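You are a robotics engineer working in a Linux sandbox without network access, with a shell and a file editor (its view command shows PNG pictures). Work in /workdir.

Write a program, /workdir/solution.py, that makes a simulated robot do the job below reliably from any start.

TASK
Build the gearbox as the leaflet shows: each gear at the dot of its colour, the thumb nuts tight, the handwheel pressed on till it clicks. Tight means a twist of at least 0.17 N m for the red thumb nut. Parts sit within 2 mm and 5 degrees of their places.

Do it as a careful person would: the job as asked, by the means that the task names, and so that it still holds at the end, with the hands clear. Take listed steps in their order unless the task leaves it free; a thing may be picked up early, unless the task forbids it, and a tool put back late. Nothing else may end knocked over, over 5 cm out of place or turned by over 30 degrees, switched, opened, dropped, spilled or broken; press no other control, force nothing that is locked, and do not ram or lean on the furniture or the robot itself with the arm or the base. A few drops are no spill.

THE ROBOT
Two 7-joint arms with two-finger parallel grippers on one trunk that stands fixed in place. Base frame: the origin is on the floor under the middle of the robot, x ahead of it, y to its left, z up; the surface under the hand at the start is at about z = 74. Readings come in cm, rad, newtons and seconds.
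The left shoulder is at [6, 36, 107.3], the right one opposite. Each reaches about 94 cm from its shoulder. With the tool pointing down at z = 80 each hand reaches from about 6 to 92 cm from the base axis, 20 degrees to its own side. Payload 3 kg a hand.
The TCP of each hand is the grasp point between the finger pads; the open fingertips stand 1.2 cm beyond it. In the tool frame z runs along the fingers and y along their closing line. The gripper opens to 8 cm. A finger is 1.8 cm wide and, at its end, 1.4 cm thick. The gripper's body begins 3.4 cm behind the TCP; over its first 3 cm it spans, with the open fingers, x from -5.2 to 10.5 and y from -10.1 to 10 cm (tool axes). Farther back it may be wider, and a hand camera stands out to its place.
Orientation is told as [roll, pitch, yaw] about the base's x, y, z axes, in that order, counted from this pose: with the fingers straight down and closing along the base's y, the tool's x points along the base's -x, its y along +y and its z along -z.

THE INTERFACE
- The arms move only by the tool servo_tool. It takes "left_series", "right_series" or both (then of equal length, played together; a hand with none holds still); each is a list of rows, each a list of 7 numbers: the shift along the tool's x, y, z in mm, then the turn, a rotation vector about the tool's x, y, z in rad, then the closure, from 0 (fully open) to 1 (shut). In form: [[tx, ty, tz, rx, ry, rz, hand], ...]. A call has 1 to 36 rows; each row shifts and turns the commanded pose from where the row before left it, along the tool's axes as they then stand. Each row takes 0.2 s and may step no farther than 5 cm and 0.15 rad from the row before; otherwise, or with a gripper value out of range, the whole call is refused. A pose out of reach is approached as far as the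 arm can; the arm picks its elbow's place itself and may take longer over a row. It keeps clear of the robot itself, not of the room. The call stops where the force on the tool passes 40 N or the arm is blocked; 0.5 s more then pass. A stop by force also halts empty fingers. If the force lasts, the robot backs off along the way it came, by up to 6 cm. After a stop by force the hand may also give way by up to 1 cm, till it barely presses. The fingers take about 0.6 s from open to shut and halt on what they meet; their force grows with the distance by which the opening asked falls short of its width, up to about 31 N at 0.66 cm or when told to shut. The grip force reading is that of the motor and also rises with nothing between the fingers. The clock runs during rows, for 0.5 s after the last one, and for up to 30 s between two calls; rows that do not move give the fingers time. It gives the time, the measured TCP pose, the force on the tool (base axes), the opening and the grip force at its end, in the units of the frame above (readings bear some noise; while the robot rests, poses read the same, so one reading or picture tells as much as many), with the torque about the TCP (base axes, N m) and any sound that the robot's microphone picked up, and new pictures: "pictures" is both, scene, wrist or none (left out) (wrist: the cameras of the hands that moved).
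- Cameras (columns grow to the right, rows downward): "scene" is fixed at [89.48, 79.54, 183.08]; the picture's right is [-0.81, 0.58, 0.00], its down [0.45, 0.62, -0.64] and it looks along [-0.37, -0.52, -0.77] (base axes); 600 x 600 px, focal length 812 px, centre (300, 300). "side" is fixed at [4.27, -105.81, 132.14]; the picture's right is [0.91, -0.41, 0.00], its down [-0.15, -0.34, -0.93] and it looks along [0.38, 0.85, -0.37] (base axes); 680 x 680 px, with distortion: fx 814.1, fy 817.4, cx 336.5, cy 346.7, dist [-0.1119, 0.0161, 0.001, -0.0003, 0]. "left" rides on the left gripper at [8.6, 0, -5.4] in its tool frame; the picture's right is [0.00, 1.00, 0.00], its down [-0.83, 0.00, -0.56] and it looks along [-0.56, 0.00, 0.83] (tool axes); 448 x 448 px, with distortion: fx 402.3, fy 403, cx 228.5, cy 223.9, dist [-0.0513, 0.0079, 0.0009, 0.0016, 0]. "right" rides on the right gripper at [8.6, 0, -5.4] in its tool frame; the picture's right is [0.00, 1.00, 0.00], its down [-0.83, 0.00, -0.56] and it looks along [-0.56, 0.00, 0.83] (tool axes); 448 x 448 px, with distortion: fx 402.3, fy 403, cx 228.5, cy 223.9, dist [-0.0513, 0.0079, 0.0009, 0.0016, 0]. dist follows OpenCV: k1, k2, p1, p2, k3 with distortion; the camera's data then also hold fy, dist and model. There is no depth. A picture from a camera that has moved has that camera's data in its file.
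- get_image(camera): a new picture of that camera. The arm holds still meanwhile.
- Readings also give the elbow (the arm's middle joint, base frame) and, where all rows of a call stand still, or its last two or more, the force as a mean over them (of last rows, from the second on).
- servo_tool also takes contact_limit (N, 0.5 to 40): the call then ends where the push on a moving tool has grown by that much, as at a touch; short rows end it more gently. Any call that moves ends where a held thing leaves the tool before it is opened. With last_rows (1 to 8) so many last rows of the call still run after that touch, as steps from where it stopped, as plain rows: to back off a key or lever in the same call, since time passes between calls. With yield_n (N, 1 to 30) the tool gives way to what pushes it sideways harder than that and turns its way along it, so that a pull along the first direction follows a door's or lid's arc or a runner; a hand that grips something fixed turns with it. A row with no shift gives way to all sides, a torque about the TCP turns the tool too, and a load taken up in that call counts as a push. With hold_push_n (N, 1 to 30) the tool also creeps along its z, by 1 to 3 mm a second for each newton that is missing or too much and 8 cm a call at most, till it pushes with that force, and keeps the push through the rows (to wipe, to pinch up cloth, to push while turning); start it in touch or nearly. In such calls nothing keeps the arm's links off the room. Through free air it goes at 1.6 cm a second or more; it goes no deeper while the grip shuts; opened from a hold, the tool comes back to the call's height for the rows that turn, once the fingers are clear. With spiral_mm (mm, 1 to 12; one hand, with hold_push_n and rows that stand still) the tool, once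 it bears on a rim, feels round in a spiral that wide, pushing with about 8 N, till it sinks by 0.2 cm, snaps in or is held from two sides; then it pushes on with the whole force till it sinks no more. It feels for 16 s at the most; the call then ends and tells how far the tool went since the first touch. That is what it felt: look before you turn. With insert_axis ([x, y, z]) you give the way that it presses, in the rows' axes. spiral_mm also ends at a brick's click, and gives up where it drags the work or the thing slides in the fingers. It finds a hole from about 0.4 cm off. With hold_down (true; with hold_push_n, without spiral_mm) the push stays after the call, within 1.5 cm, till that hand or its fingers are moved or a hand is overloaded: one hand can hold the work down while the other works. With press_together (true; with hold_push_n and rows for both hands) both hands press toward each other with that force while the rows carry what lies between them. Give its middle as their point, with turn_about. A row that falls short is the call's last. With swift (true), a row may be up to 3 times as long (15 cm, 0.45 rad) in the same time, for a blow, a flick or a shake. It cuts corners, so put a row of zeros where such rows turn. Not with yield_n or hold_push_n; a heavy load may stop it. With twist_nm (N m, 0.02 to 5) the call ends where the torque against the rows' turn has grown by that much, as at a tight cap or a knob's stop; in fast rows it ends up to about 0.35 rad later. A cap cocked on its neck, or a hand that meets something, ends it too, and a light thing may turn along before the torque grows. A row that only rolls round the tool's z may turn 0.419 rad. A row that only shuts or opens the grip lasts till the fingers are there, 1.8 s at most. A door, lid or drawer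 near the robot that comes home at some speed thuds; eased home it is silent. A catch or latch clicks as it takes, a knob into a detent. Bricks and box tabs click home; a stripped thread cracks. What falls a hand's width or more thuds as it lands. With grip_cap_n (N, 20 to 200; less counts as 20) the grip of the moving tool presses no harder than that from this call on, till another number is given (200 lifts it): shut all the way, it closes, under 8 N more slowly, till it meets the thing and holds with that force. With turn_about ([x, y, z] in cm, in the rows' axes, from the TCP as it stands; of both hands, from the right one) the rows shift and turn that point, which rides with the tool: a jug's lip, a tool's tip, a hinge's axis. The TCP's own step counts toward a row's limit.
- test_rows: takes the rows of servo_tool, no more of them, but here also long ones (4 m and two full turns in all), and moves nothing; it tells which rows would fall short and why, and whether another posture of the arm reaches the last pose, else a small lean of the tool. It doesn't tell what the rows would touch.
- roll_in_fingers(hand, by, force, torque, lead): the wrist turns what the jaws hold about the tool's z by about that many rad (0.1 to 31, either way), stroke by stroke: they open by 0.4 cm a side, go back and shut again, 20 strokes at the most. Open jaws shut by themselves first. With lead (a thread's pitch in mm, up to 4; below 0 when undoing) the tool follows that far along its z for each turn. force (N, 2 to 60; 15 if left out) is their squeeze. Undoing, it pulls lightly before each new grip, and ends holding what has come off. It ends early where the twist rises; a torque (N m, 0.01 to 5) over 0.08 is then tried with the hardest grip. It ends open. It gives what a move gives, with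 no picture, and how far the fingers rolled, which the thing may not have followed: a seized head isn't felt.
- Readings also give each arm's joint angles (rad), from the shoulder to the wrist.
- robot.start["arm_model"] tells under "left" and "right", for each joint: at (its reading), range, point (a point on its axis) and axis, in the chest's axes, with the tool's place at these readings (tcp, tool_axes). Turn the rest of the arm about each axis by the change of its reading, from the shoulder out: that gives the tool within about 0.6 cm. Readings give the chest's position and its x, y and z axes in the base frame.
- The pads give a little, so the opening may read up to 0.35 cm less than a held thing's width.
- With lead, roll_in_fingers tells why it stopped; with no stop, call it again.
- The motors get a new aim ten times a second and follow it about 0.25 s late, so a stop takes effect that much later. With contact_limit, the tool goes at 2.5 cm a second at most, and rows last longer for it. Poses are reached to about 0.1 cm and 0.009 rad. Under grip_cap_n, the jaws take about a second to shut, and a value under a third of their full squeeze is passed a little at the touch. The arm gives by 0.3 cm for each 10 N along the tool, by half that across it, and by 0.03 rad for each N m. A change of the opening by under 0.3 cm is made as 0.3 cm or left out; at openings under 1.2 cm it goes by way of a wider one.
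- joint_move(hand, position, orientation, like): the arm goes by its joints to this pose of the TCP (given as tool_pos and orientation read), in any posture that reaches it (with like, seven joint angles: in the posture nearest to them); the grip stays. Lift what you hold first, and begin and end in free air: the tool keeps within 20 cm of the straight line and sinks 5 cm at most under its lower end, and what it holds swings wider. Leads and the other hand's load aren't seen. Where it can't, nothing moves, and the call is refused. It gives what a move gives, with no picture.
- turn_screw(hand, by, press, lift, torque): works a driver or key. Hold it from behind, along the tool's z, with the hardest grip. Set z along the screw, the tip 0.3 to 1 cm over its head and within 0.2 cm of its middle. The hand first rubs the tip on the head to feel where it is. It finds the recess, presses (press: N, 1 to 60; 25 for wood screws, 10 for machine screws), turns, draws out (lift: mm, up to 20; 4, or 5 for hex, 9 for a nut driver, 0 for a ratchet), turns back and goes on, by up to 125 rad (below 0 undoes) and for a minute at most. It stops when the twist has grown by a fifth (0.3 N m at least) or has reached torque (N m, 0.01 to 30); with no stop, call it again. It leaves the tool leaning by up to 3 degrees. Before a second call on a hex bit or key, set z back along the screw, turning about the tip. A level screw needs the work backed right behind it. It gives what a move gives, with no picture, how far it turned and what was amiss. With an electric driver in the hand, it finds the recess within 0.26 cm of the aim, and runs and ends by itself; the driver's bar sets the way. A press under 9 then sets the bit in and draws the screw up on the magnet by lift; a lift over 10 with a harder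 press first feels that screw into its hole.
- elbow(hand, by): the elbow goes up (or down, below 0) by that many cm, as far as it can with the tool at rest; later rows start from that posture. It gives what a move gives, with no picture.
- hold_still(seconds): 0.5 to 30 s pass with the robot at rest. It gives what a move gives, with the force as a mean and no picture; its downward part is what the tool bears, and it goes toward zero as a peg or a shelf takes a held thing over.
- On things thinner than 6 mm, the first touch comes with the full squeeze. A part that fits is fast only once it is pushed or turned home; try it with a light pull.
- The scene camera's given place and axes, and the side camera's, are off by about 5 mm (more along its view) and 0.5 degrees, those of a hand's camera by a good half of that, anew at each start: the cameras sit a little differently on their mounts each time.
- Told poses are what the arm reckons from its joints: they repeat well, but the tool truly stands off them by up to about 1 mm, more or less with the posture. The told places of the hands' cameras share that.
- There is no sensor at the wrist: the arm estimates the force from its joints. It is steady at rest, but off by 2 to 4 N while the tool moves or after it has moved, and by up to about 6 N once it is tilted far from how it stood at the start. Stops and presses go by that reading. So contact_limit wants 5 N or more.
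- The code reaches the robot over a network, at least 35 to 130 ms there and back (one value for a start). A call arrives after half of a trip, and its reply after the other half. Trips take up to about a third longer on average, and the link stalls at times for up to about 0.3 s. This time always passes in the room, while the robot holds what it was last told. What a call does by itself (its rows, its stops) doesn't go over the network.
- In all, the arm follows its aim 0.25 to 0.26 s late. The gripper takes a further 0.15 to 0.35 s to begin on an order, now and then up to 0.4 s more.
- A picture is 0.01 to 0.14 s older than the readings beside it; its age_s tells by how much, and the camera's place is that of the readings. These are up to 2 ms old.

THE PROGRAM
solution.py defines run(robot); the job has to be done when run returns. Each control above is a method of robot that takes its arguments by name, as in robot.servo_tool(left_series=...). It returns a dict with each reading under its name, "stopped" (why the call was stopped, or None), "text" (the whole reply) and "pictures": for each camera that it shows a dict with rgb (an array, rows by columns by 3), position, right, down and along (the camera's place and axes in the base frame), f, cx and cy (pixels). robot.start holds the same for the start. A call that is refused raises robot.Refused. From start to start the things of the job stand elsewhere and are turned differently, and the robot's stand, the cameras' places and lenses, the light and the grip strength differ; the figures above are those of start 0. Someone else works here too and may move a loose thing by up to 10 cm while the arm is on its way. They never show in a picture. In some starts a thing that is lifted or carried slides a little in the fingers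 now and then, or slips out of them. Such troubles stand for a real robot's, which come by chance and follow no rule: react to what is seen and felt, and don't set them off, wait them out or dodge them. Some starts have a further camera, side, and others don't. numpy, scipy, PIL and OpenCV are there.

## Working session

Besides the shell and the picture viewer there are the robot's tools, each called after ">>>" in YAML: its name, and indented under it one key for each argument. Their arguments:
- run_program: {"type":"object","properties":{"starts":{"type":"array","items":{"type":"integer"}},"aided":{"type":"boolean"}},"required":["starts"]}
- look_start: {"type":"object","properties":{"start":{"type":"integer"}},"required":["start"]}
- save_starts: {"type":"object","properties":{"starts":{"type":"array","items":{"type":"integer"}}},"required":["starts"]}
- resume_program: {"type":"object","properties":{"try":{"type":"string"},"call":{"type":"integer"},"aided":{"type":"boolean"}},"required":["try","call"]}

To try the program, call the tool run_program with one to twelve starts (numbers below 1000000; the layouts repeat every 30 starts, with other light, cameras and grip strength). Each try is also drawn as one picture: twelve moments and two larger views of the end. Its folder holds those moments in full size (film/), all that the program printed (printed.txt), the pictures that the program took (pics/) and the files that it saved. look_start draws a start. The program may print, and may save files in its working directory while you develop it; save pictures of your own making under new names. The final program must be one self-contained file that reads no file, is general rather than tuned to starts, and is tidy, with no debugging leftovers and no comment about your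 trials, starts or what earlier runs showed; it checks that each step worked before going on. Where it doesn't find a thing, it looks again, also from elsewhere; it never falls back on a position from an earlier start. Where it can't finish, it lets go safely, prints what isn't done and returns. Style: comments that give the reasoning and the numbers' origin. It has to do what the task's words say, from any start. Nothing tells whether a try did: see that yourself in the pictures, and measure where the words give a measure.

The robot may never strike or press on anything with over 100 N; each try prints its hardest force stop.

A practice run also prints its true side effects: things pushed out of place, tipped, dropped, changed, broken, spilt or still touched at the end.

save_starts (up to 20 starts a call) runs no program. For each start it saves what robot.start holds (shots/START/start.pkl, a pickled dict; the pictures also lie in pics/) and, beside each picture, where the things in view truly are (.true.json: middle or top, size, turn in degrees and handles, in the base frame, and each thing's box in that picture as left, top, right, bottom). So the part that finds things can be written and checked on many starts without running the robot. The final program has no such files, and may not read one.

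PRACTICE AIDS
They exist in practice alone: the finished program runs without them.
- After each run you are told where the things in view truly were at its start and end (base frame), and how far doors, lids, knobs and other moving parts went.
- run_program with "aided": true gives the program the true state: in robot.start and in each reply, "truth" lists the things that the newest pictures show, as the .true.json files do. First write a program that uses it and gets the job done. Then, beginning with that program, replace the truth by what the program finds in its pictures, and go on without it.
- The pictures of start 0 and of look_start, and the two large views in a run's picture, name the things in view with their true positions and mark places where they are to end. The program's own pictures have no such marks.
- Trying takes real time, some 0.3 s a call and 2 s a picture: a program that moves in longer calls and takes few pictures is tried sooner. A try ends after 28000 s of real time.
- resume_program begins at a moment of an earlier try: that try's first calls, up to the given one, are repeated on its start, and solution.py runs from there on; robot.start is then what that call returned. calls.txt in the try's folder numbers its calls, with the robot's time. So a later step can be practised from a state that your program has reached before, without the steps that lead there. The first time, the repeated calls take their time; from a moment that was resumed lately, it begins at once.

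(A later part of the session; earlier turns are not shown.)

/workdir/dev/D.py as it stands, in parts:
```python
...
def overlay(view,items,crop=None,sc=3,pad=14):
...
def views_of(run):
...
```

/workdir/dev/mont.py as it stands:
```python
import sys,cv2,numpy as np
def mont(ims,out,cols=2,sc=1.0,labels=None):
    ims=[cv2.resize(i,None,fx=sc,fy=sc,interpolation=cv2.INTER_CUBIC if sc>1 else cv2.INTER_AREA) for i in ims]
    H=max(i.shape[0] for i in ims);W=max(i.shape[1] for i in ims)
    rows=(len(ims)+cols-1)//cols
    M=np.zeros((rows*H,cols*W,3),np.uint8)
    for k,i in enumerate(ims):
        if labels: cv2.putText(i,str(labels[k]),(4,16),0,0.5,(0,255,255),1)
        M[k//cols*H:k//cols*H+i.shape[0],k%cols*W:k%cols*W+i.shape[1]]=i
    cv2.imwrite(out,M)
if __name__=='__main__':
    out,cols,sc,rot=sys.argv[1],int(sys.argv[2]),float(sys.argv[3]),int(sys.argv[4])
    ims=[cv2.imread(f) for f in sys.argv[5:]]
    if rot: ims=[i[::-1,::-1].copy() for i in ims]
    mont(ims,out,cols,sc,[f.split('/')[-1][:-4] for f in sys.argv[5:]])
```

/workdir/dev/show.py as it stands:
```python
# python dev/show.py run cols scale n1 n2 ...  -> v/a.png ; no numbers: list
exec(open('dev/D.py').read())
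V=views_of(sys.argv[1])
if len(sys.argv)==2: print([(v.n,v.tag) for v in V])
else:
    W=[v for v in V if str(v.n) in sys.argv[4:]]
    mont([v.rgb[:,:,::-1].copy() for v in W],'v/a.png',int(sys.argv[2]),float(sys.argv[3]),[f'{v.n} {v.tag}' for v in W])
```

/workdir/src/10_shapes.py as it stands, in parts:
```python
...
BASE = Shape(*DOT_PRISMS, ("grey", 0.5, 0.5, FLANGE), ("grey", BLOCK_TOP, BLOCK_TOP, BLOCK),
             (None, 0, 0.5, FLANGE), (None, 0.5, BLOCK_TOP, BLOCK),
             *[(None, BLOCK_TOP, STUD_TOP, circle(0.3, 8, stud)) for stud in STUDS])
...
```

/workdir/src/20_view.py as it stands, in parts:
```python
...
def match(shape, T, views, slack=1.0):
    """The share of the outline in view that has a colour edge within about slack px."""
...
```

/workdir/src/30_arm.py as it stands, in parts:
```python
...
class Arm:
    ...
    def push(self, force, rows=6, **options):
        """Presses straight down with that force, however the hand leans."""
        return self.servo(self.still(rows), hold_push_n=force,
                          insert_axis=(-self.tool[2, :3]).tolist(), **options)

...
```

View /workdir/runs/016_start0/film.png

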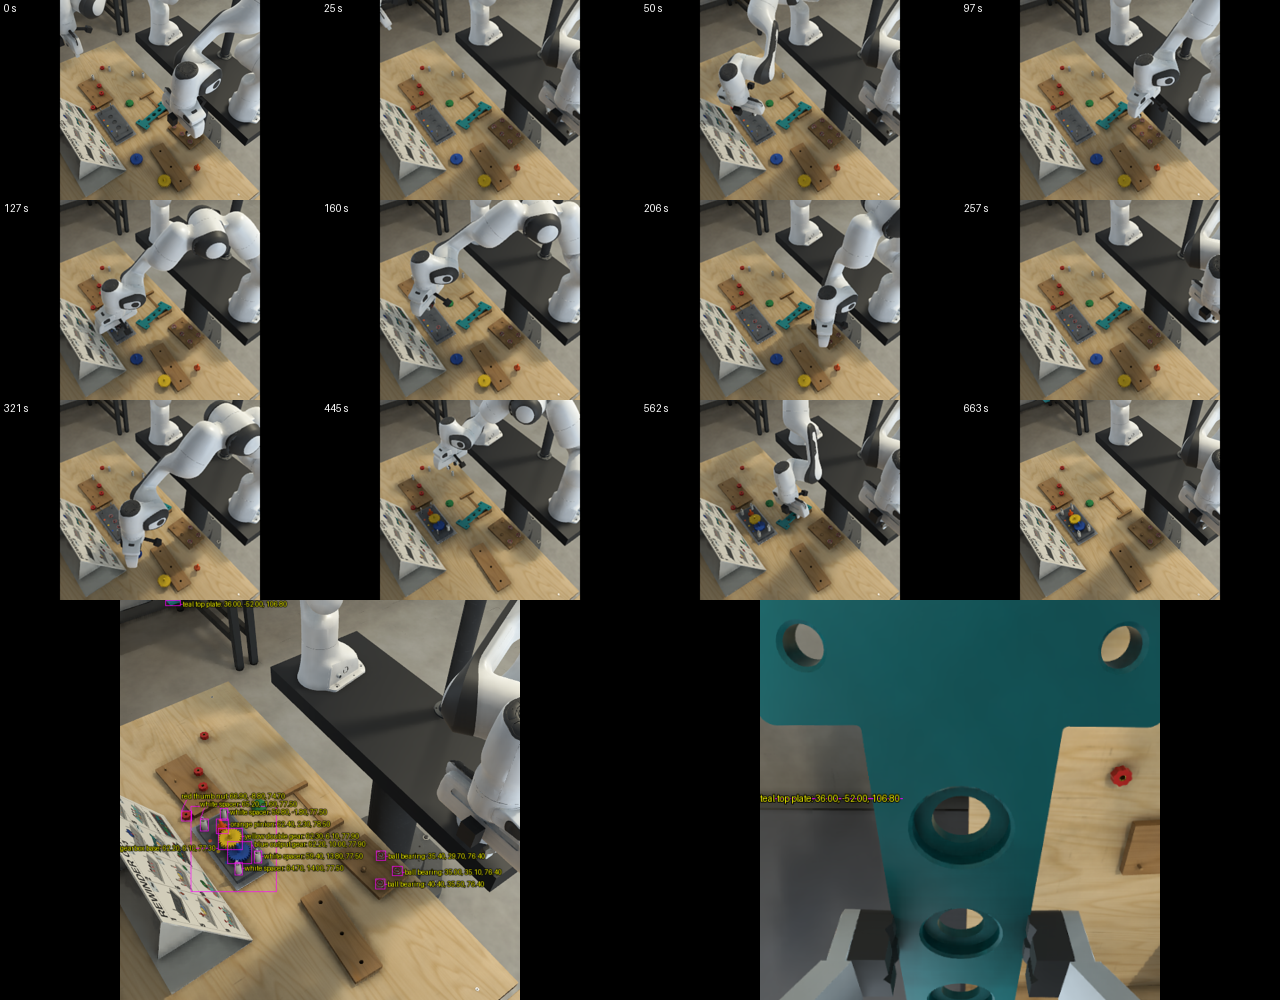

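```bash
cd /workdir && python dev/show.py 016_start0 | tr -d "'" | sed 's/), (/ | /g' | cut -c1500-4000; dev/calls 016_start0 169 182 200
```

```text
 218, sweep<take_stock | 221, view<inspect | 223, view<inspect | 226, pick<g | 231, pick<g | 235, lower<mount | 240, sits<mount | 242, view<sits | 244, view<inspect | 246, view<inspect | 249, pick<g | 254, pick<g | 258, lower<mount | 264, sits<mount | 266, view<sits | 268, view<inspect | 270, view<inspect | 273, pick<g | 278, pick<g | 282, lower<mount | 288, sits<mount | 290, view<sits | 292, view<inspect | 294, view<inspect | 297, pick<g | 302, pick<g | 304, lower<mount | 312, sits<mount | 314, view<sits | 316, view<inspect | 318, view<inspect | 321, pick<g | 326, pick<g | 330, lower<mount | 340, sits<mount | 342, view<sits | 345, view<inspect | 347, view<inspect | 350, pick<g | 355, pick<g | 357, lower<mount | 365, sits<mount | 367, view<sits | 369, view<inspect | 371, view<inspect | 374, pick<g | 379, pick<g | 381, lower<mount | 386, sits<mount | 388, view<sits | 390, view<inspect | 392, view<inspect | 395, pick<g | 400, pick<g | 404, lower<mount | 410, set_down<g | 416, sweep<take_stock | 418, sweep<take_stock | 420, sweep<take_stock | 422, sweep<take_stock | 424, sweep<take_stock | 426, sweep<take_stock | 428, sweep<take_stock | 430, sweep<take_stock | 432, sweep<take_stock | 435, sweep<take_stock | 437, sweep<take_stock | 439, sweep<take_stock | 441, sweep<take_stock | 443, sweep<take_stock | 445, sweep<take_stock | 447, sweep<take_stock | 449, sweep<take_stock | 451, sweep<take_stock | 453, view<inspect | 455, view<inspect | 458, pick<g | 463, pick<g | 467, lower<mount)]
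[169] look left view<sits
[169] TRACK [0.02 0.02 0. ] 0.1
[169] SITS bearing [ 0.017 -0.033 -0.045] 0.2 0.85 0.89
[169] FILLED 2 bearing cpu 7
[170] joint l 0 t 236.7 p [62.36, 31.47, 87.14] [0.002, -0.098, -1.06] F [1.0, -1.6, -0.4] w 4.24 0.0 stops so far: 1, the hardest at 40 N
[171] look left view<inspect
[172] joint l 0 t 239.7 p [60.82, 27.03, 87.17] [0.0, -0.099, 0.27] F [1.0, -1.0, -0.5] w 4.24 0.0 stops so far: 1, the hardest at 40 N
[173] look left view<inspect
[173] INSPECT left blue gear [64.5 28.2 76.24] lean 0
[174] servo l 1 t 242.0 p [60.81, 27.03, 87.15] [0.0, -0.098, 0.269] F [1.1, -1.0, -0.4] w 2.74 0.1 stops so far: 1, the hardest at 40 N
[175] joint l 0 t 243.9 p [64.54, 28.25, 83.53] [0.0, 0.001, -0.497] F [-1.0, -0.2, 0.9] w 2.74 0.0 stops so far: 1, the hardest at 40 N
[176] look left pick<g
[177] servo l 1 t 245.0 p [64.53, 28.25, 83.53] [0.0, 0.002, -0.495] F [-1.0, -0.4, 0.9] w 1.74 0.1 stops so far: 1, the hardest at 40 N
[178] servo l 3 {'cl': 9} t 247.6 p [64.49, 28.17, 78.45] [0.0, 0.002, -0.495] F [0.1, -1.4, 1.2] w 1.74 0.1 stops so far: 1, the hardest at 40 N
[179] servo l 1 t 248.7 p [64.48, 28.17, 78.45] [0.0, 0.002, -0.495] F [0.0, -1.4, 1.2] w 1.06 30.8 stops so far: 1, the hardest at 40 N
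[180] servo l 1 t 250.2 p [64.48, 28.17, 78.46] [0.0, 0.002, -0.495] F [0.1, -1.4, 1.2] w 1.76 0.1 stops so far: 1, the hardest at 40 N
[181] servo l 3 t 251.3 p [64.47, 28.22, 84.56] [0.0, 0.002, -0.495] F [0.2, 0.0, -0.7] w 1.76 0.0 stops so far: 1, the hardest at 40 N
[181] PRINT Trying again: the jaws shut to 1.06 cm, which is not the blue gear.
[182] joint l 0 t 253.4 p [61.02, 51.91, 106.34] [0.002, 0.248, 0.0] F [-0.4, -1.9, 1.0] w 1.76 0.0 stops so far: 1, the hardest at 40 N
```

```bash
cd /workdir && cat > /tmp/a.py <<'E'
exec(open('dev/D.py').read())
ims=[];L=[]
for run,ns in (('016_start0',(404,467)),('016_start1',None),('016_start9',None)):
    V=views_of(run)
    W=[v for v in V if v.load=='top plate' and v.tag.startswith('lower')]
    for v in W[:2]:
        ims.append(overlay(v,[(BASE,v.base)],(0,0,448,448),1)); L.append(f'{run} {v.n} {match(BASE,v.base,[v],1.5):.2f}')
mont(ims,'v/a.png',3,1.0,L)
E
python /tmp/a.py
```

```text
(no output)
```

View /workdir/v/a.png

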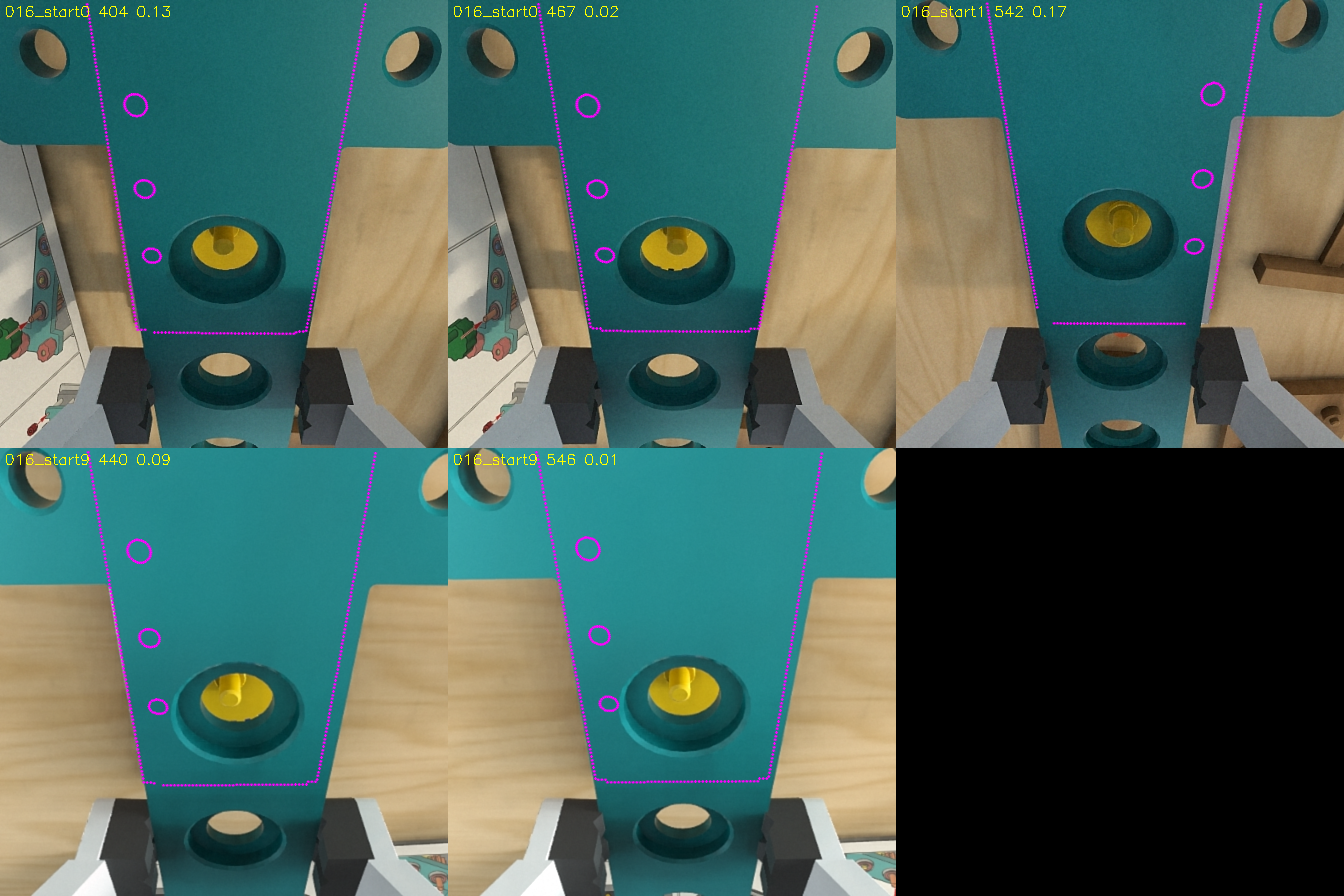

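```bash
cd /workdir && for r in 0 1 5 9; do echo == $r; grep -E "hold_push|SINK bear|SITS bear|FILLED 2" runs/016_start$r/log.txt | sed '/FILLED 2/q' | sed -E "s/'insert_axis': \[[^]]*\],? ?//; s/ T \[[^]]*\]//; s/ +/ /g; s/hold_push_n/hp/; s/t [0-9.]+ p//; s/\] \[[^]]*\] F/] F/; s/ w .*//" | cut -c1-110; done
```

```text
== 0
[92] servo l 4 {'hp': 10, }  [62.7, 9.62, 77.06] F [-1.9, 0.3, 11.0]
[93] servo l 4 {'hp': 10, 'spiral_mm': 2.5}  [62.68, 9.69, 77.07] F [-0.3, -1.1, 1.1]
[94] servo l 4 {'hp': 10, 'spiral_mm': 4}  [62.61, 9.57, 77.06] F [-1.0, -0.3, 1.7]
[94] SINK bearing False [-0.06 -0.05 0.26]
[100] servo l 8 {'hp': 29, }  [62.82, 9.58, 77.35] F [-8.0, 3.6, 28.7]
[105] SITS bearing [0.04 0.069 0.031] 0.0 0.9 0.98
[124] servo l 4 {'hp': 10, }  [62.73, 5.62, 77.11] F [-5.3, 1.1, 9.9]
[125] servo l 4 {'hp': 10, 'spiral_mm': 2.5}  [62.32, 5.57, 77.05] F [-4.6, -0.4, 1.3]
[125] SINK bearing True [-0.35 -0.03 0.19]
[131] servo l 8 {'hp': 29, }  [62.78, 5.62, 77.36] F [-9.6, 5.0, 29.1]
[136] SITS bearing [ 0.001 -0.02 0.003] 0.4 0.91 0.97
[157] SINK bearing True [-0.04 0.05 0.2 ]
[164] servo l 8 {'hp': 29, }  [62.42, 1.67, 77.35] F [-7.2, 4.3, 29.4]
[169] SITS bearing [ 0.017 -0.033 -0.045] 0.2 0.85 0.89
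[169] FILLED 2 bearing cpu 7
== 1
[92] servo l 4 {'hp': 10, }  [48.75, -8.51, 77.3] F [-3.4, 2.5, 10.4]
[93] servo l 4 {'hp': 10, 'spiral_mm': 2.5}  [48.24, -8.37, 77.13] F [0.4, 0.0, 0.2]
[93] SINK bearing True [-0.53 0.13 0.06]
[101] servo l 8 {'hp': 29, }  [48.85, -8.57, 77.41] F [-6.0, 7.9, 29.4]
[106] SITS bearing [0.009 0.021 0.007] 0.1 0.95 0.99
[126] SINK bearing True [-0. -0.03 0.21]
[135] servo r 8 {'hp': 29, }  [48.13, -4.46, 77.41] F [-6.9, -4.4, 26.8]
[140] SITS bearing [-0.012 0.003 -0.044] 0.8 0.92 0.97
[163] servo l 4 {'hp': 10, }  [47.96, -0.82, 77.14] F [-3.2, 3.1, 9.6]
[163] SINK bearing True [-0.01 -0.01 0.2 ]
[169] servo l 8 {'hp': 29, }  [47.87, -0.78, 77.42] F [-10.0, 7.9, 30.2]
[174] SITS bearing [ 0.02 -0.033 -0.037] 0.4 0.94 0.98
[174] FILLED 2 bearing cpu 3
== 5
[92] servo l 4 {'hp': 10, }  [55.73, -1.4, 77.3] F [-2.4, 0.9, 9.7]
[93] servo l 4 {'hp': 10, 'spiral_mm': 2.5}  [55.46, -1.28, 77.43] F [0.0, -1.8, 0.7]
[94] servo l 4 {'hp': 10, 'spiral_mm': 4}  [55.52, -1.36, 77.36] F [-0.2, 0.8, 2.1]
[94] SINK bearing False [-0.14 0.02 0.35]
[102] servo l 4 {'hp': 10, }  [55.53, -1.32, 77.26] F [-2.0, 1.0, 10.7]
[103] servo l 4 {'hp': 10, 'spiral_mm': 2.5}  [55.51, -1.33, 77.26] F [-0.8, -1.7, 1.4]
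[104] servo l 4 {'hp': 10, 'spiral_mm': 4}  [55.54, -1.31, 77.27] F [-2.2, -0.9, 3.1]
[104] SINK bearing False [ 0.05 -0.04 0.33]
[110] servo l 8 {'hp': 29, }  [55.56, -1.34, 77.52] F [-7.2, 6.2, 28.7]
[115] SITS bearing [ 0.01 -0.082 -0.08 ] 0.8 0.94 0.98
[134] servo l 4 {'hp': 10, }  [55.85, 2.47, 77.23] F [-1.3, 1.3, 10.8]
[135] servo l 4 {'hp': 10, 'spiral_mm': 2.5}  [55.39, 2.47, 77.23] F [1.6, -1.1, 0.7]
[136] servo l 4 {'hp': 10, 'spiral_mm': 4}  [55.37, 3.28, 77.22] F [-4.3, -0.3, 5.6]
[136] SINK bearing False [-0.46 0.77 0.28]
[144] servo l 8 {'hp': 29, }  [55.92, 2.43, 77.52] F [-8.5, 5.7, 31.1]
[149] SITS bearing [ 0.038 -0.017 -0.088] 0.6 0.91 0.96
[168] servo l 4 {'hp': 10, }  [55.59, 7.11, 77.22] F [0.0, 1.4, 9.5]
[169] servo l 4 {'hp': 10, 'spiral_mm': 2.5}  [55.18, 6.98, 77.22] F [-1.4, -1.6, 0.9]
[170] servo l 4 {'hp': 10, 'spiral_mm': 4}  [54.06, 6.82, 77.24] F [6.2, -2.2, 8.5]
[170] SINK bearing False [-1.51 -0.31 0.27]
[179] servo l 8 {'hp': 29, }  [55.69, 7.06, 77.54] F [-5.6, 3.8, 28.8]
[184] SITS bearing [ 0.009 -0. -0.026] 0.6 0.93 0.99
[184] FILLED 2 bearing cpu 5
== 9
[90] SINK bearing True [0.04 0.01 0.13]
[96] servo l 8 {'hp': 29, }  [66.6, 1.89, 77.46] F [-11.5, 7.9, 27.8]
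[101] SITS bearing [-0.003 -0.016 -0.027] 0.2 0.92 0.97
[117] SINK bearing True [0.01 0. 0.18]
[124] servo l 8 {'hp': 29, }  [62.65, 1.89, 77.44] F [-9.6, 6.7, 30.2]
[129] SITS bearing [ 0.034 -0.037 -0.075] 0.1 0.93 0.98
[145] SINK bearing True [ 0. -0.01 0.18]
[151] servo l 8 {'hp': 29, }  [58.91, 1.99, 77.46] F [-9.5, 7.4, 29.2]
[156] SITS bearing [-0.013 -0.032 0.008] 0.2 0.91 0.96
[156] FILLED 2 bearing cpu 10
```

```bash
cd /workdir && grep -n -i -E "roll" runs/014_start0/log.txt | cut -c1-700; tail -12 runs/014_start0/log.txt | cut -c1-260; cat dev/x6.py; cat runs/015_start0/log.txt | cut -c1-200 | sed -E "s/ p \[[^]]*\]//; s/ +/ /g" | head -50
```

```text
174:[544]     roll_ r 0 {'by': 3.0, 'lead': 1.0, 'torque': 0.25} t 764.8 p [60.1, -1.97, 81.85] [-0.005, -0.005, 0.071] F [-0.3, 0.4, 1.6] T [0.08, 0.12, -0.14] w 3.57 0.0 fingers rolled: 3.002 | strokes: 3
176:[544] None ['fingers rolled: 3.002', 'strokes: 3']
178:[546]     roll_ r 0 {'by': 6.3, 'lead': 1.0, 'torque': 0.25} t 794.0 p [60.11, -1.98, 81.79] [-0.007, 0.004, 0.054] F [0.7, -0.8, 0.6] T [0.1, 0.12, -0.18] w 3.77 0.1 fingers rolled: 6.301 | strokes: 4
180:[546] None ['fingers rolled: 6.301', 'strokes: 4']
182:[548]     roll_ r 0 {'by': 15, 'lead': 1.0, 'torque': 0.25} t 855.8 p [60.02, -2.02, 81.53] [-0.016, 0.002, 0.743] F [0.8, 0.5, 1.5] T [-0.01, 0.19, -0.1] w 3.71 0.1 fingers rolled: 14.992 | strokes: 7
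184:[548] None ['fingers rolled: 14.992', 'strokes: 7']
186:[550]     roll_ r 0 {'by': 31, 'lead': 1.0, 'torque': 0.25} t 925.6 p [60.06, -2.01, 81.34] [-0.016, 0.004, 0.743] F [0.6, -2.5, 0.5] T [0.28, 0.29, -0.22] w 3.6 0.1 fingers rolled: 13.509 | strokes: 8 | stopped: the twist at the wrist rose to the torque asked for
188:[550] the twist at the wrist rose to the torque asked for ['fingers rolled: 13.509', 'strokes: 8', 'stopped: the twist at the wrist rose to the torque asked for']
[546]     roll_ r 0 {'by': 6.3, 'lead': 1.0, 'torque': 0.25} t 794.0 p [60.11, -1.98, 81.79] [-0.007, 0.004, 0.054] F [0.7, -0.8, 0.6] T [0.1, 0.12, -0.18] w 3.77 0.1 fingers rolled: 6.301 | strokes: 4
[546] OFF [-0.022 -0.062  0.522]
[546] None ['fingers rolled: 6.301', 'strokes: 4']
[547]     look right run<<module>
[548]     roll_ r 0 {'by': 15, 'lead': 1.0, 'torque': 0.25} t 855.8 p [60.02, -2.02, 81.53] [-0.016, 0.002, 0.743] F [0.8, 0.5, 1.5] T [-0.01, 0.19, -0.1] w 3.71 0.1 fingers rolled: 14.992 | strokes: 7
[548] OFF [-0.112 -0.102  0.262]
[548] None ['fingers rolled: 14.992', 'strokes: 7']
[549]     look right run<<module>
[550]     roll_ r 0 {'by': 31, 'lead': 1.0, 'torque': 0.25} t 925.6 p [60.06, -2.01, 81.34] [-0.016, 0.004, 0.743] F [0.6, -2.5, 0.5] T [0.28, 0.29, -0.22] w 3.6 0.1 fingers rolled: 13.509 | strokes: 8 | stopped: the twist at the wrist rose to the torque asked
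[550] OFF [-0.072 -0.092  0.072]
[550] the twist at the wrist rose to the torque asked for ['fingers rolled: 13.509', 'strokes: 8', 'stopped: the twist at the wrist rose to the torque asked for']
[551]     look right run<<module>
def run(robot):
    b=RESTORE(Hands,robot,'/workdir/runs/014_start0/state_on_nut.pkl'); left,arm=b.arms; _N[0]=551
    pl=[t for t in b.things if t.kind is PLATE][0]
    def plate():
        v=arm.look(); P=fit(PLATE.shape,pl.pose,[v],[.3,.3,0,0,0,.1],(12,8,5,3,2)); return (inverse(pl.pose)@P)[:2,3],deg(inverse(pl.pose)@P)[2].round(2)
    arm.set_jaws(0); LOG('w',arm.opening,plate())
    y0=heading(arm.tool[:,0])
    for k in range(22):
        arm.servo([[0,0,0,0,0,0.04,1.0]]+arm.still(3)); LOG('TURN',k,round(wrap(heading(arm.tool[:,0])-y0),3),arm.reading('ft_torque'),arm.reading('wrist_force'),arm.opening,plate() if k%4==3 else '',[l for l in b.link.readings['text'].split('\n') if 'sound' in l or 'crack' in l])
    arm.set_jaws(3.6); LOG('OPEN',arm.reading('ft_torque'),plate())
[552] servo r 1 t 906.7 [-0.019, -0.005, 0.621] F [0.7, -1.4, 1.6] T [0.45, 0.3, -0.11] w 2.23 31.3 
[553] look right plate<run
[553] w 2.23 (array([ 0.093, -0.23 ]), np.float64(-0.28))
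[554] servo r 4 t 908.2 [-0.018, -0.005, 0.589] F [0.8, 1.5, 2.1] T [0.0, 0.23, 0.25] w 2.23 30.6 
[554] TURN 0 -0.032 [0. 0.23 0.25] [0.8 1.5 2.1] 2.23 []
[555] servo r 4 t 909.5 [-0.017, -0.005, 0.55] F [0.6, -0.7, 0.0] T [0.27, 0.26, 0.23] w 2.23 30.4 
[555] TURN 1 -0.071 [0.27 0.26 0.23] [ 0.6 -0.7 0. ] 2.23 []
[556] servo r 4 t 910.9 [-0.017, -0.007, 0.504] F [0.6, -0.9, 0.9] T [0.32, 0.27, 0.21] w 2.23 31.6 
[556] TURN 2 -0.117 [0.32 0.27 0.21] [ 0.6 -0.9 0.9] 2.23 []
[557] servo r 4 t 912.3 [-0.016, -0.005, 0.468] F [0.7, -0.7, 0.4] T [0.3, 0.37, 0.2] w 2.24 31.5 
[558] look right plate<run
[558] TURN 3 -0.153 [0.3 0.37 0.2 ] [ 0.7 -0.7 0.4] 2.24 (array([ 0.088, -0.231]), np.float64(-0.27)) []
[559] servo r 4 t 913.7 [-0.018, -0.007, 0.422] F [0.2, -2.2, -0.9] T [0.4, 0.27, 0.16] w 2.27 30.8 
[559] TURN 4 -0.199 [0.4 0.27 0.16] [ 0.2 -2.2 -0.9] 2.27 []
[560] servo r 4 t 915.1 [-0.016, -0.007, 0.386] F [1.1, -2.0, -0.8] T [0.11, 0.25, 0.05] w 2.3 31.0 
[560] TURN 5 -0.235 [0.11 0.25 0.05] [ 1.1 -2. -0.8] 2.3 []
[561] servo r 4 t 916.4 [-0.016, -0.009, 0.344] F [0.5, -1.3, 1.6] T [0.24, 0.19, -0.07] w 2.31 31.7 
[561] TURN 6 -0.277 [ 0.24 0.19 -0.07] [ 0.5 -1.3 1.6] 2.31 []
[562] servo r 4 t 917.8 [-0.016, -0.014, 0.303] F [-1.6, -1.2, -0.8] T [0.06, -0.07, -0.15] w 2.32 31.1 
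[563] look right plate<run
[563] TURN 7 -0.318 [ 0.06 -0.07 -0.15] [-1.6 -1.2 -0.8] 2.32 (array([ 0.094, -0.189]), np.float64(-0.48)) []
[564] servo r 4 t 919.3 [-0.014, -0.012, 0.264] F [1.0, 0.1, 0.2] T [0.05, 0.14, 0.0] w 2.34 30.9 
[564] TURN 8 -0.357 [0.05 0.14 0. ] [1. 0.1 0.2] 2.34 []
[565] servo r 4 t 920.6 [-0.012, -0.012, 0.218] F [1.0, -0.1, 1.2] T [0.23, 0.27, 0.18] w 2.35 31.3 
[565] TURN 9 -0.403 [0.23 0.27 0.18] [ 1. -0.1 1.2] 2.35 []
[566] servo r 4 t 922.0 [-0.012, -0.016, 0.181] F [0.2, 0.1, 1.0] T [0.14, 0.18, -0.03] w 2.35 30.6 
[566] TURN 10 -0.44 [ 0.14 0.18 -0.03] [0.2 0.1 1. ] 2.35 []
[567] servo r 4 t 923.3 [-0.01, -0.014, 0.138] F [0.7, -1.0, 2.3] T [0.11, 0.15, 0.11] w 2.35 31.2 
[568] look right plate<run
[568] TURN 11 -0.483 [0.11 0.15 0.11] [ 0.7 -1. 2.3] 2.35 (array([ 0.082, -0.218]), np.float64(-0.35)) []
[569] servo r 4 t 924.8 [-0.016, -0.01, 0.098] F [1.0, -0.3, 0.9] T [0.27, 0.2, -0.11] w 2.35 31.3 
[569] TURN 12 -0.523 [ 0.27 0.2 -0.11] [ 1. -0.3 0.9] 2.35 []
[570] servo r 4 t 926.3 [-0.016, -0.016, 0.059] F [1.2, -0.1, 1.1] T [-0.03, 0.13, -0.34] w 2.34 31.1 
[570] TURN 13 -0.562 [-0.03 0.13 -0.34] [ 1.2 -0.1 1.1] 2.34 []
[571] servo r 4 t 927.6 [-0.014, -0.016, 0.019] F [0.5, -0.2, 1.6] T [0.0, 0.16, -0.06] w 2.32 31.2 
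[571] TURN 14 -0.602 [ 0. 0.16 -0.06] [ 0.5 -0.2 1.6] 2.32 []
[572] servo r 4 t 929.0 [-0.011, -0.014, -0.026] F [0.7, -0.5, 1.4] T [0.28, -0.03, -0.19] w 2.31 31.1 
[573] look right plate<run
[573] TURN 15 -0.647 [ 0.28 -0.03 -0.19] [ 0.7 -0.5 1.4] 2.31 (array([ 0.064, -0.235]), np.float64(-0.14)) []
[574] servo r 4 t 930.5 [-0.009, -0.014, -0.065] F [0.0, -2.1, 0.7] T [0.38, 0.18, 0.01] w 2.3 30.5 
[574] TURN 16 -0.686 [0.38 0.18 0.01] [ 0. -2.1 0.7] 2.3 []
[575] servo r 4 t 931.8 [-0.009, -0.019, -0.108] F [1.1, -0.4, 1.0] T [0.06, 0.26, -0.17] w 2.27 30.9 
[575] TURN 17 -0.729 [ 0.06 0.26 -0.17] [ 1.1 -0.4 1. ] 2.27 []
[576] servo r 4 t 933.2 [-0.007, -0.017, -0.146] F [1.6, 0.3, 0.7] T [0.2, 0.31, -0.13] w 2.24 30.9 
[576] TURN 18 -0.767 [ 0.2 0.31 -0.13] [1.6 0.3 0.7] 2.24 []
[577] servo r 4 t 934.5 [-0.005, -0.017, -0.183] F [1.2, 0.1, 1.6] T [0.0, 0.22, -0.36] w 2.21 31.8 
[578] look right plate<run
[578] TURN 19 -0.804 [ 0. 0.22 -0.36] [1.2 0.1 1.6] 2.21 (array([ 0.056, -0.183]), np.float64(-0.26)) []
[579] servo r 4 t 936.0 [-0.01, -0.023, -0.22] F [-0.6, -1.1, 1.9] T [0.18, 0.22, 0.02] w 2.2 31.4 
[579] TURN 20 -0.841 [0.18 0.22 0.02] [-0.6 -1.1 1.9] 2.2 []
```

```bash
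cd /workdir && dev/calls 016_start1 478 490 330 | sed -E 's/stops so far[^|]*//'; dev/calls 016_start1 174 181 170 | sed -E 's/stops so far[^|]*//'; dev/lg 016_start9 "PRINT"; dev/lg 016_start5 "PRINT"; grep -h LEVELS runs/016*/log.txt
```

```text
[478] joint l 0 t 704.8 p [37.77, 2.65, 92.78] [-0.002, -0.101, -1.887] F [1.0, 1.5, -1.8] w 2.42 0.1 
[479] look left view<inspect
[480] joint l 0 t 708.1 p [27.4, -1.52, 92.79] [0.002, -0.103, -0.564] F [0.2, 0.0, -1.8] w 2.42 0.1 
[481] look left view<inspect
[481] INSPECT left top plate [35.17 -5.99 75.77] lean 0
[482] servo l 1 t 709.9 p [27.43, -1.5, 92.79] [0.002, -0.103, -0.564] F [0.5, 0.1, -1.7] w 5.81 0.0 
[483] joint l 0 t 712.5 p [35.24, -6.02, 81.48] [-0.002, -0.002, -1.681] F [0.2, 0.6, -1.4] w 5.81 0.0 
[484] look left pick<g
[485] servo l 1 t 714.0 p [35.23, -6.03, 81.47] [-0.002, -0.002, -1.681] F [0.0, 0.8, -1.4] w 4.79 0.1 
[486] servo l 2 {'cl': 9} t 716.5 p [35.11, -5.99, 76.54] [-0.002, -0.002, -1.681] F [-1.0, -0.1, -1.0] w 4.79 0.1 
[487] servo l 1 t 718.3 p [35.1, -5.98, 76.55] [0.0, 0.007, -1.681] F [-0.6, 0.4, -1.6] w 3.71 37.7 
[488] servo l 6 t 719.8 p [35.06, -5.92, 80.97] [0.002, 0.005, -1.68] F [0.3, -1.2, -2.5] w 0.0 26.6 STOP6 the held thing left the tool; the commanded pose is now the measured one
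[488] PRINT Trying again: the top plate did not come up with the hand.
[489] servo l 1 t 720.7 p [35.08, -5.92, 80.95] [0.0, 0.005, -1.68] F [0.4, -0.7, -2.2] w 0.0 26.7 
[490] joint l 0 t 723.5 p [60.68, 51.94, 106.66] [0.001, 0.243, 0.007] F [0.6, 0.0, -1.1] w 0.0 26.2 
[174] look left view<sits
[174] TRACK [0.01 0.03 0. ] 0.2
[174] SITS bearing [ 0.02 -0.033 -0.037] 0.4 0.94 0.98
[174] FILLED 2 bearing cpu 3
[175] joint l 0 t 253.1 p [58.19, 23.98, 87.36] [-0.003, -0.103, -1.211] F [0.0, -0.4, -1.1] w 4.23 0.2 
[176] look left view<inspect
[177] joint l 0 t 256.4 p [55.73, 19.36, 87.31] [0.003, -0.105, 0.112] F [-0.2, -0.1, -0.8] w 4.23 0.0 
[178] look left view<inspect
[178] INSPECT left blue gear [59.83 20. 76.41] lean 0
[179] servo l 1 t 258.3 p [55.73, 19.37, 87.31] [0.003, -0.103, 0.11] F [-0.2, -0.1, -0.8] w 2.73 0.0 
[180] joint l 0 t 260.5 p [59.84, 20.01, 83.65] [0.0, 0.0, -0.628] F [-0.5, 0.2, -1.0] w 2.73 0.0 
[181] look left pick<g
[181] PRINT Trying again: the blue gear has moved.
[168] PRINT Trying again: the jaws shut to 1.04 cm, which is not the blue gear.
[218] PRINT Trying again: the jaws shut to 1.04 cm, which is not the blue gear.
[440] PRINT Trying again: the gearbox is not where it was.
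[546] PRINT Trying again: the gearbox is not where it was.
[548] PRINT Not done: there is no place to set the top plate down.
[196] PRINT Trying again: the jaws shut to 1.05 cm, which is not the blue gear.
[246] PRINT Trying again: the jaws shut to 1.05 cm, which is not the blue gear.
[296] PRINT Trying again: the jaws shut to 1.05 cm, which is not the blue gear.
[346] PRINT Trying again: the jaws shut to 1.05 cm, which is not the blue gear.
[419] PRINT Trying again: the jaws shut to 1.05 cm, which is not the yellow gear.
[469] PRINT Trying again: the jaws shut to 1.05 cm, which is not the yellow gear.
[519] PRINT Trying again: the jaws shut to 1.05 cm, which is not the yellow gear.
[569] PRINT Trying again: the jaws shut to 1.05 cm, which is not the yellow gear.
[614] PRINT Trying again: the yellow gear has moved.
[651] PRINT Not done: the yellow gear did not go in.
[73] LEVELS [np.float64(73.90344677406124), np.float64(73.99131504530132)] leaflet [-2.33  8.3   0.4 ]
[73] LEVELS [np.float64(74.0426283831761), np.float64(74.17078378353824)] leaflet [  1.76 -19.06   0.26]
[73] LEVELS [np.float64(74.04140963939423), np.float64(74.00622517623194)] leaflet [ -2.35 -16.42   0.26]
[73] LEVELS [np.float64(74.1167552994487), np.float64(74.08660719913972)] leaflet [-18.26  -9.89   0.18]
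```

```bash
cd /workdir && python dev/show.py 016_start1 4 0.75 176 178 181 220 291 293 479 484
```

```text
(no output)
```

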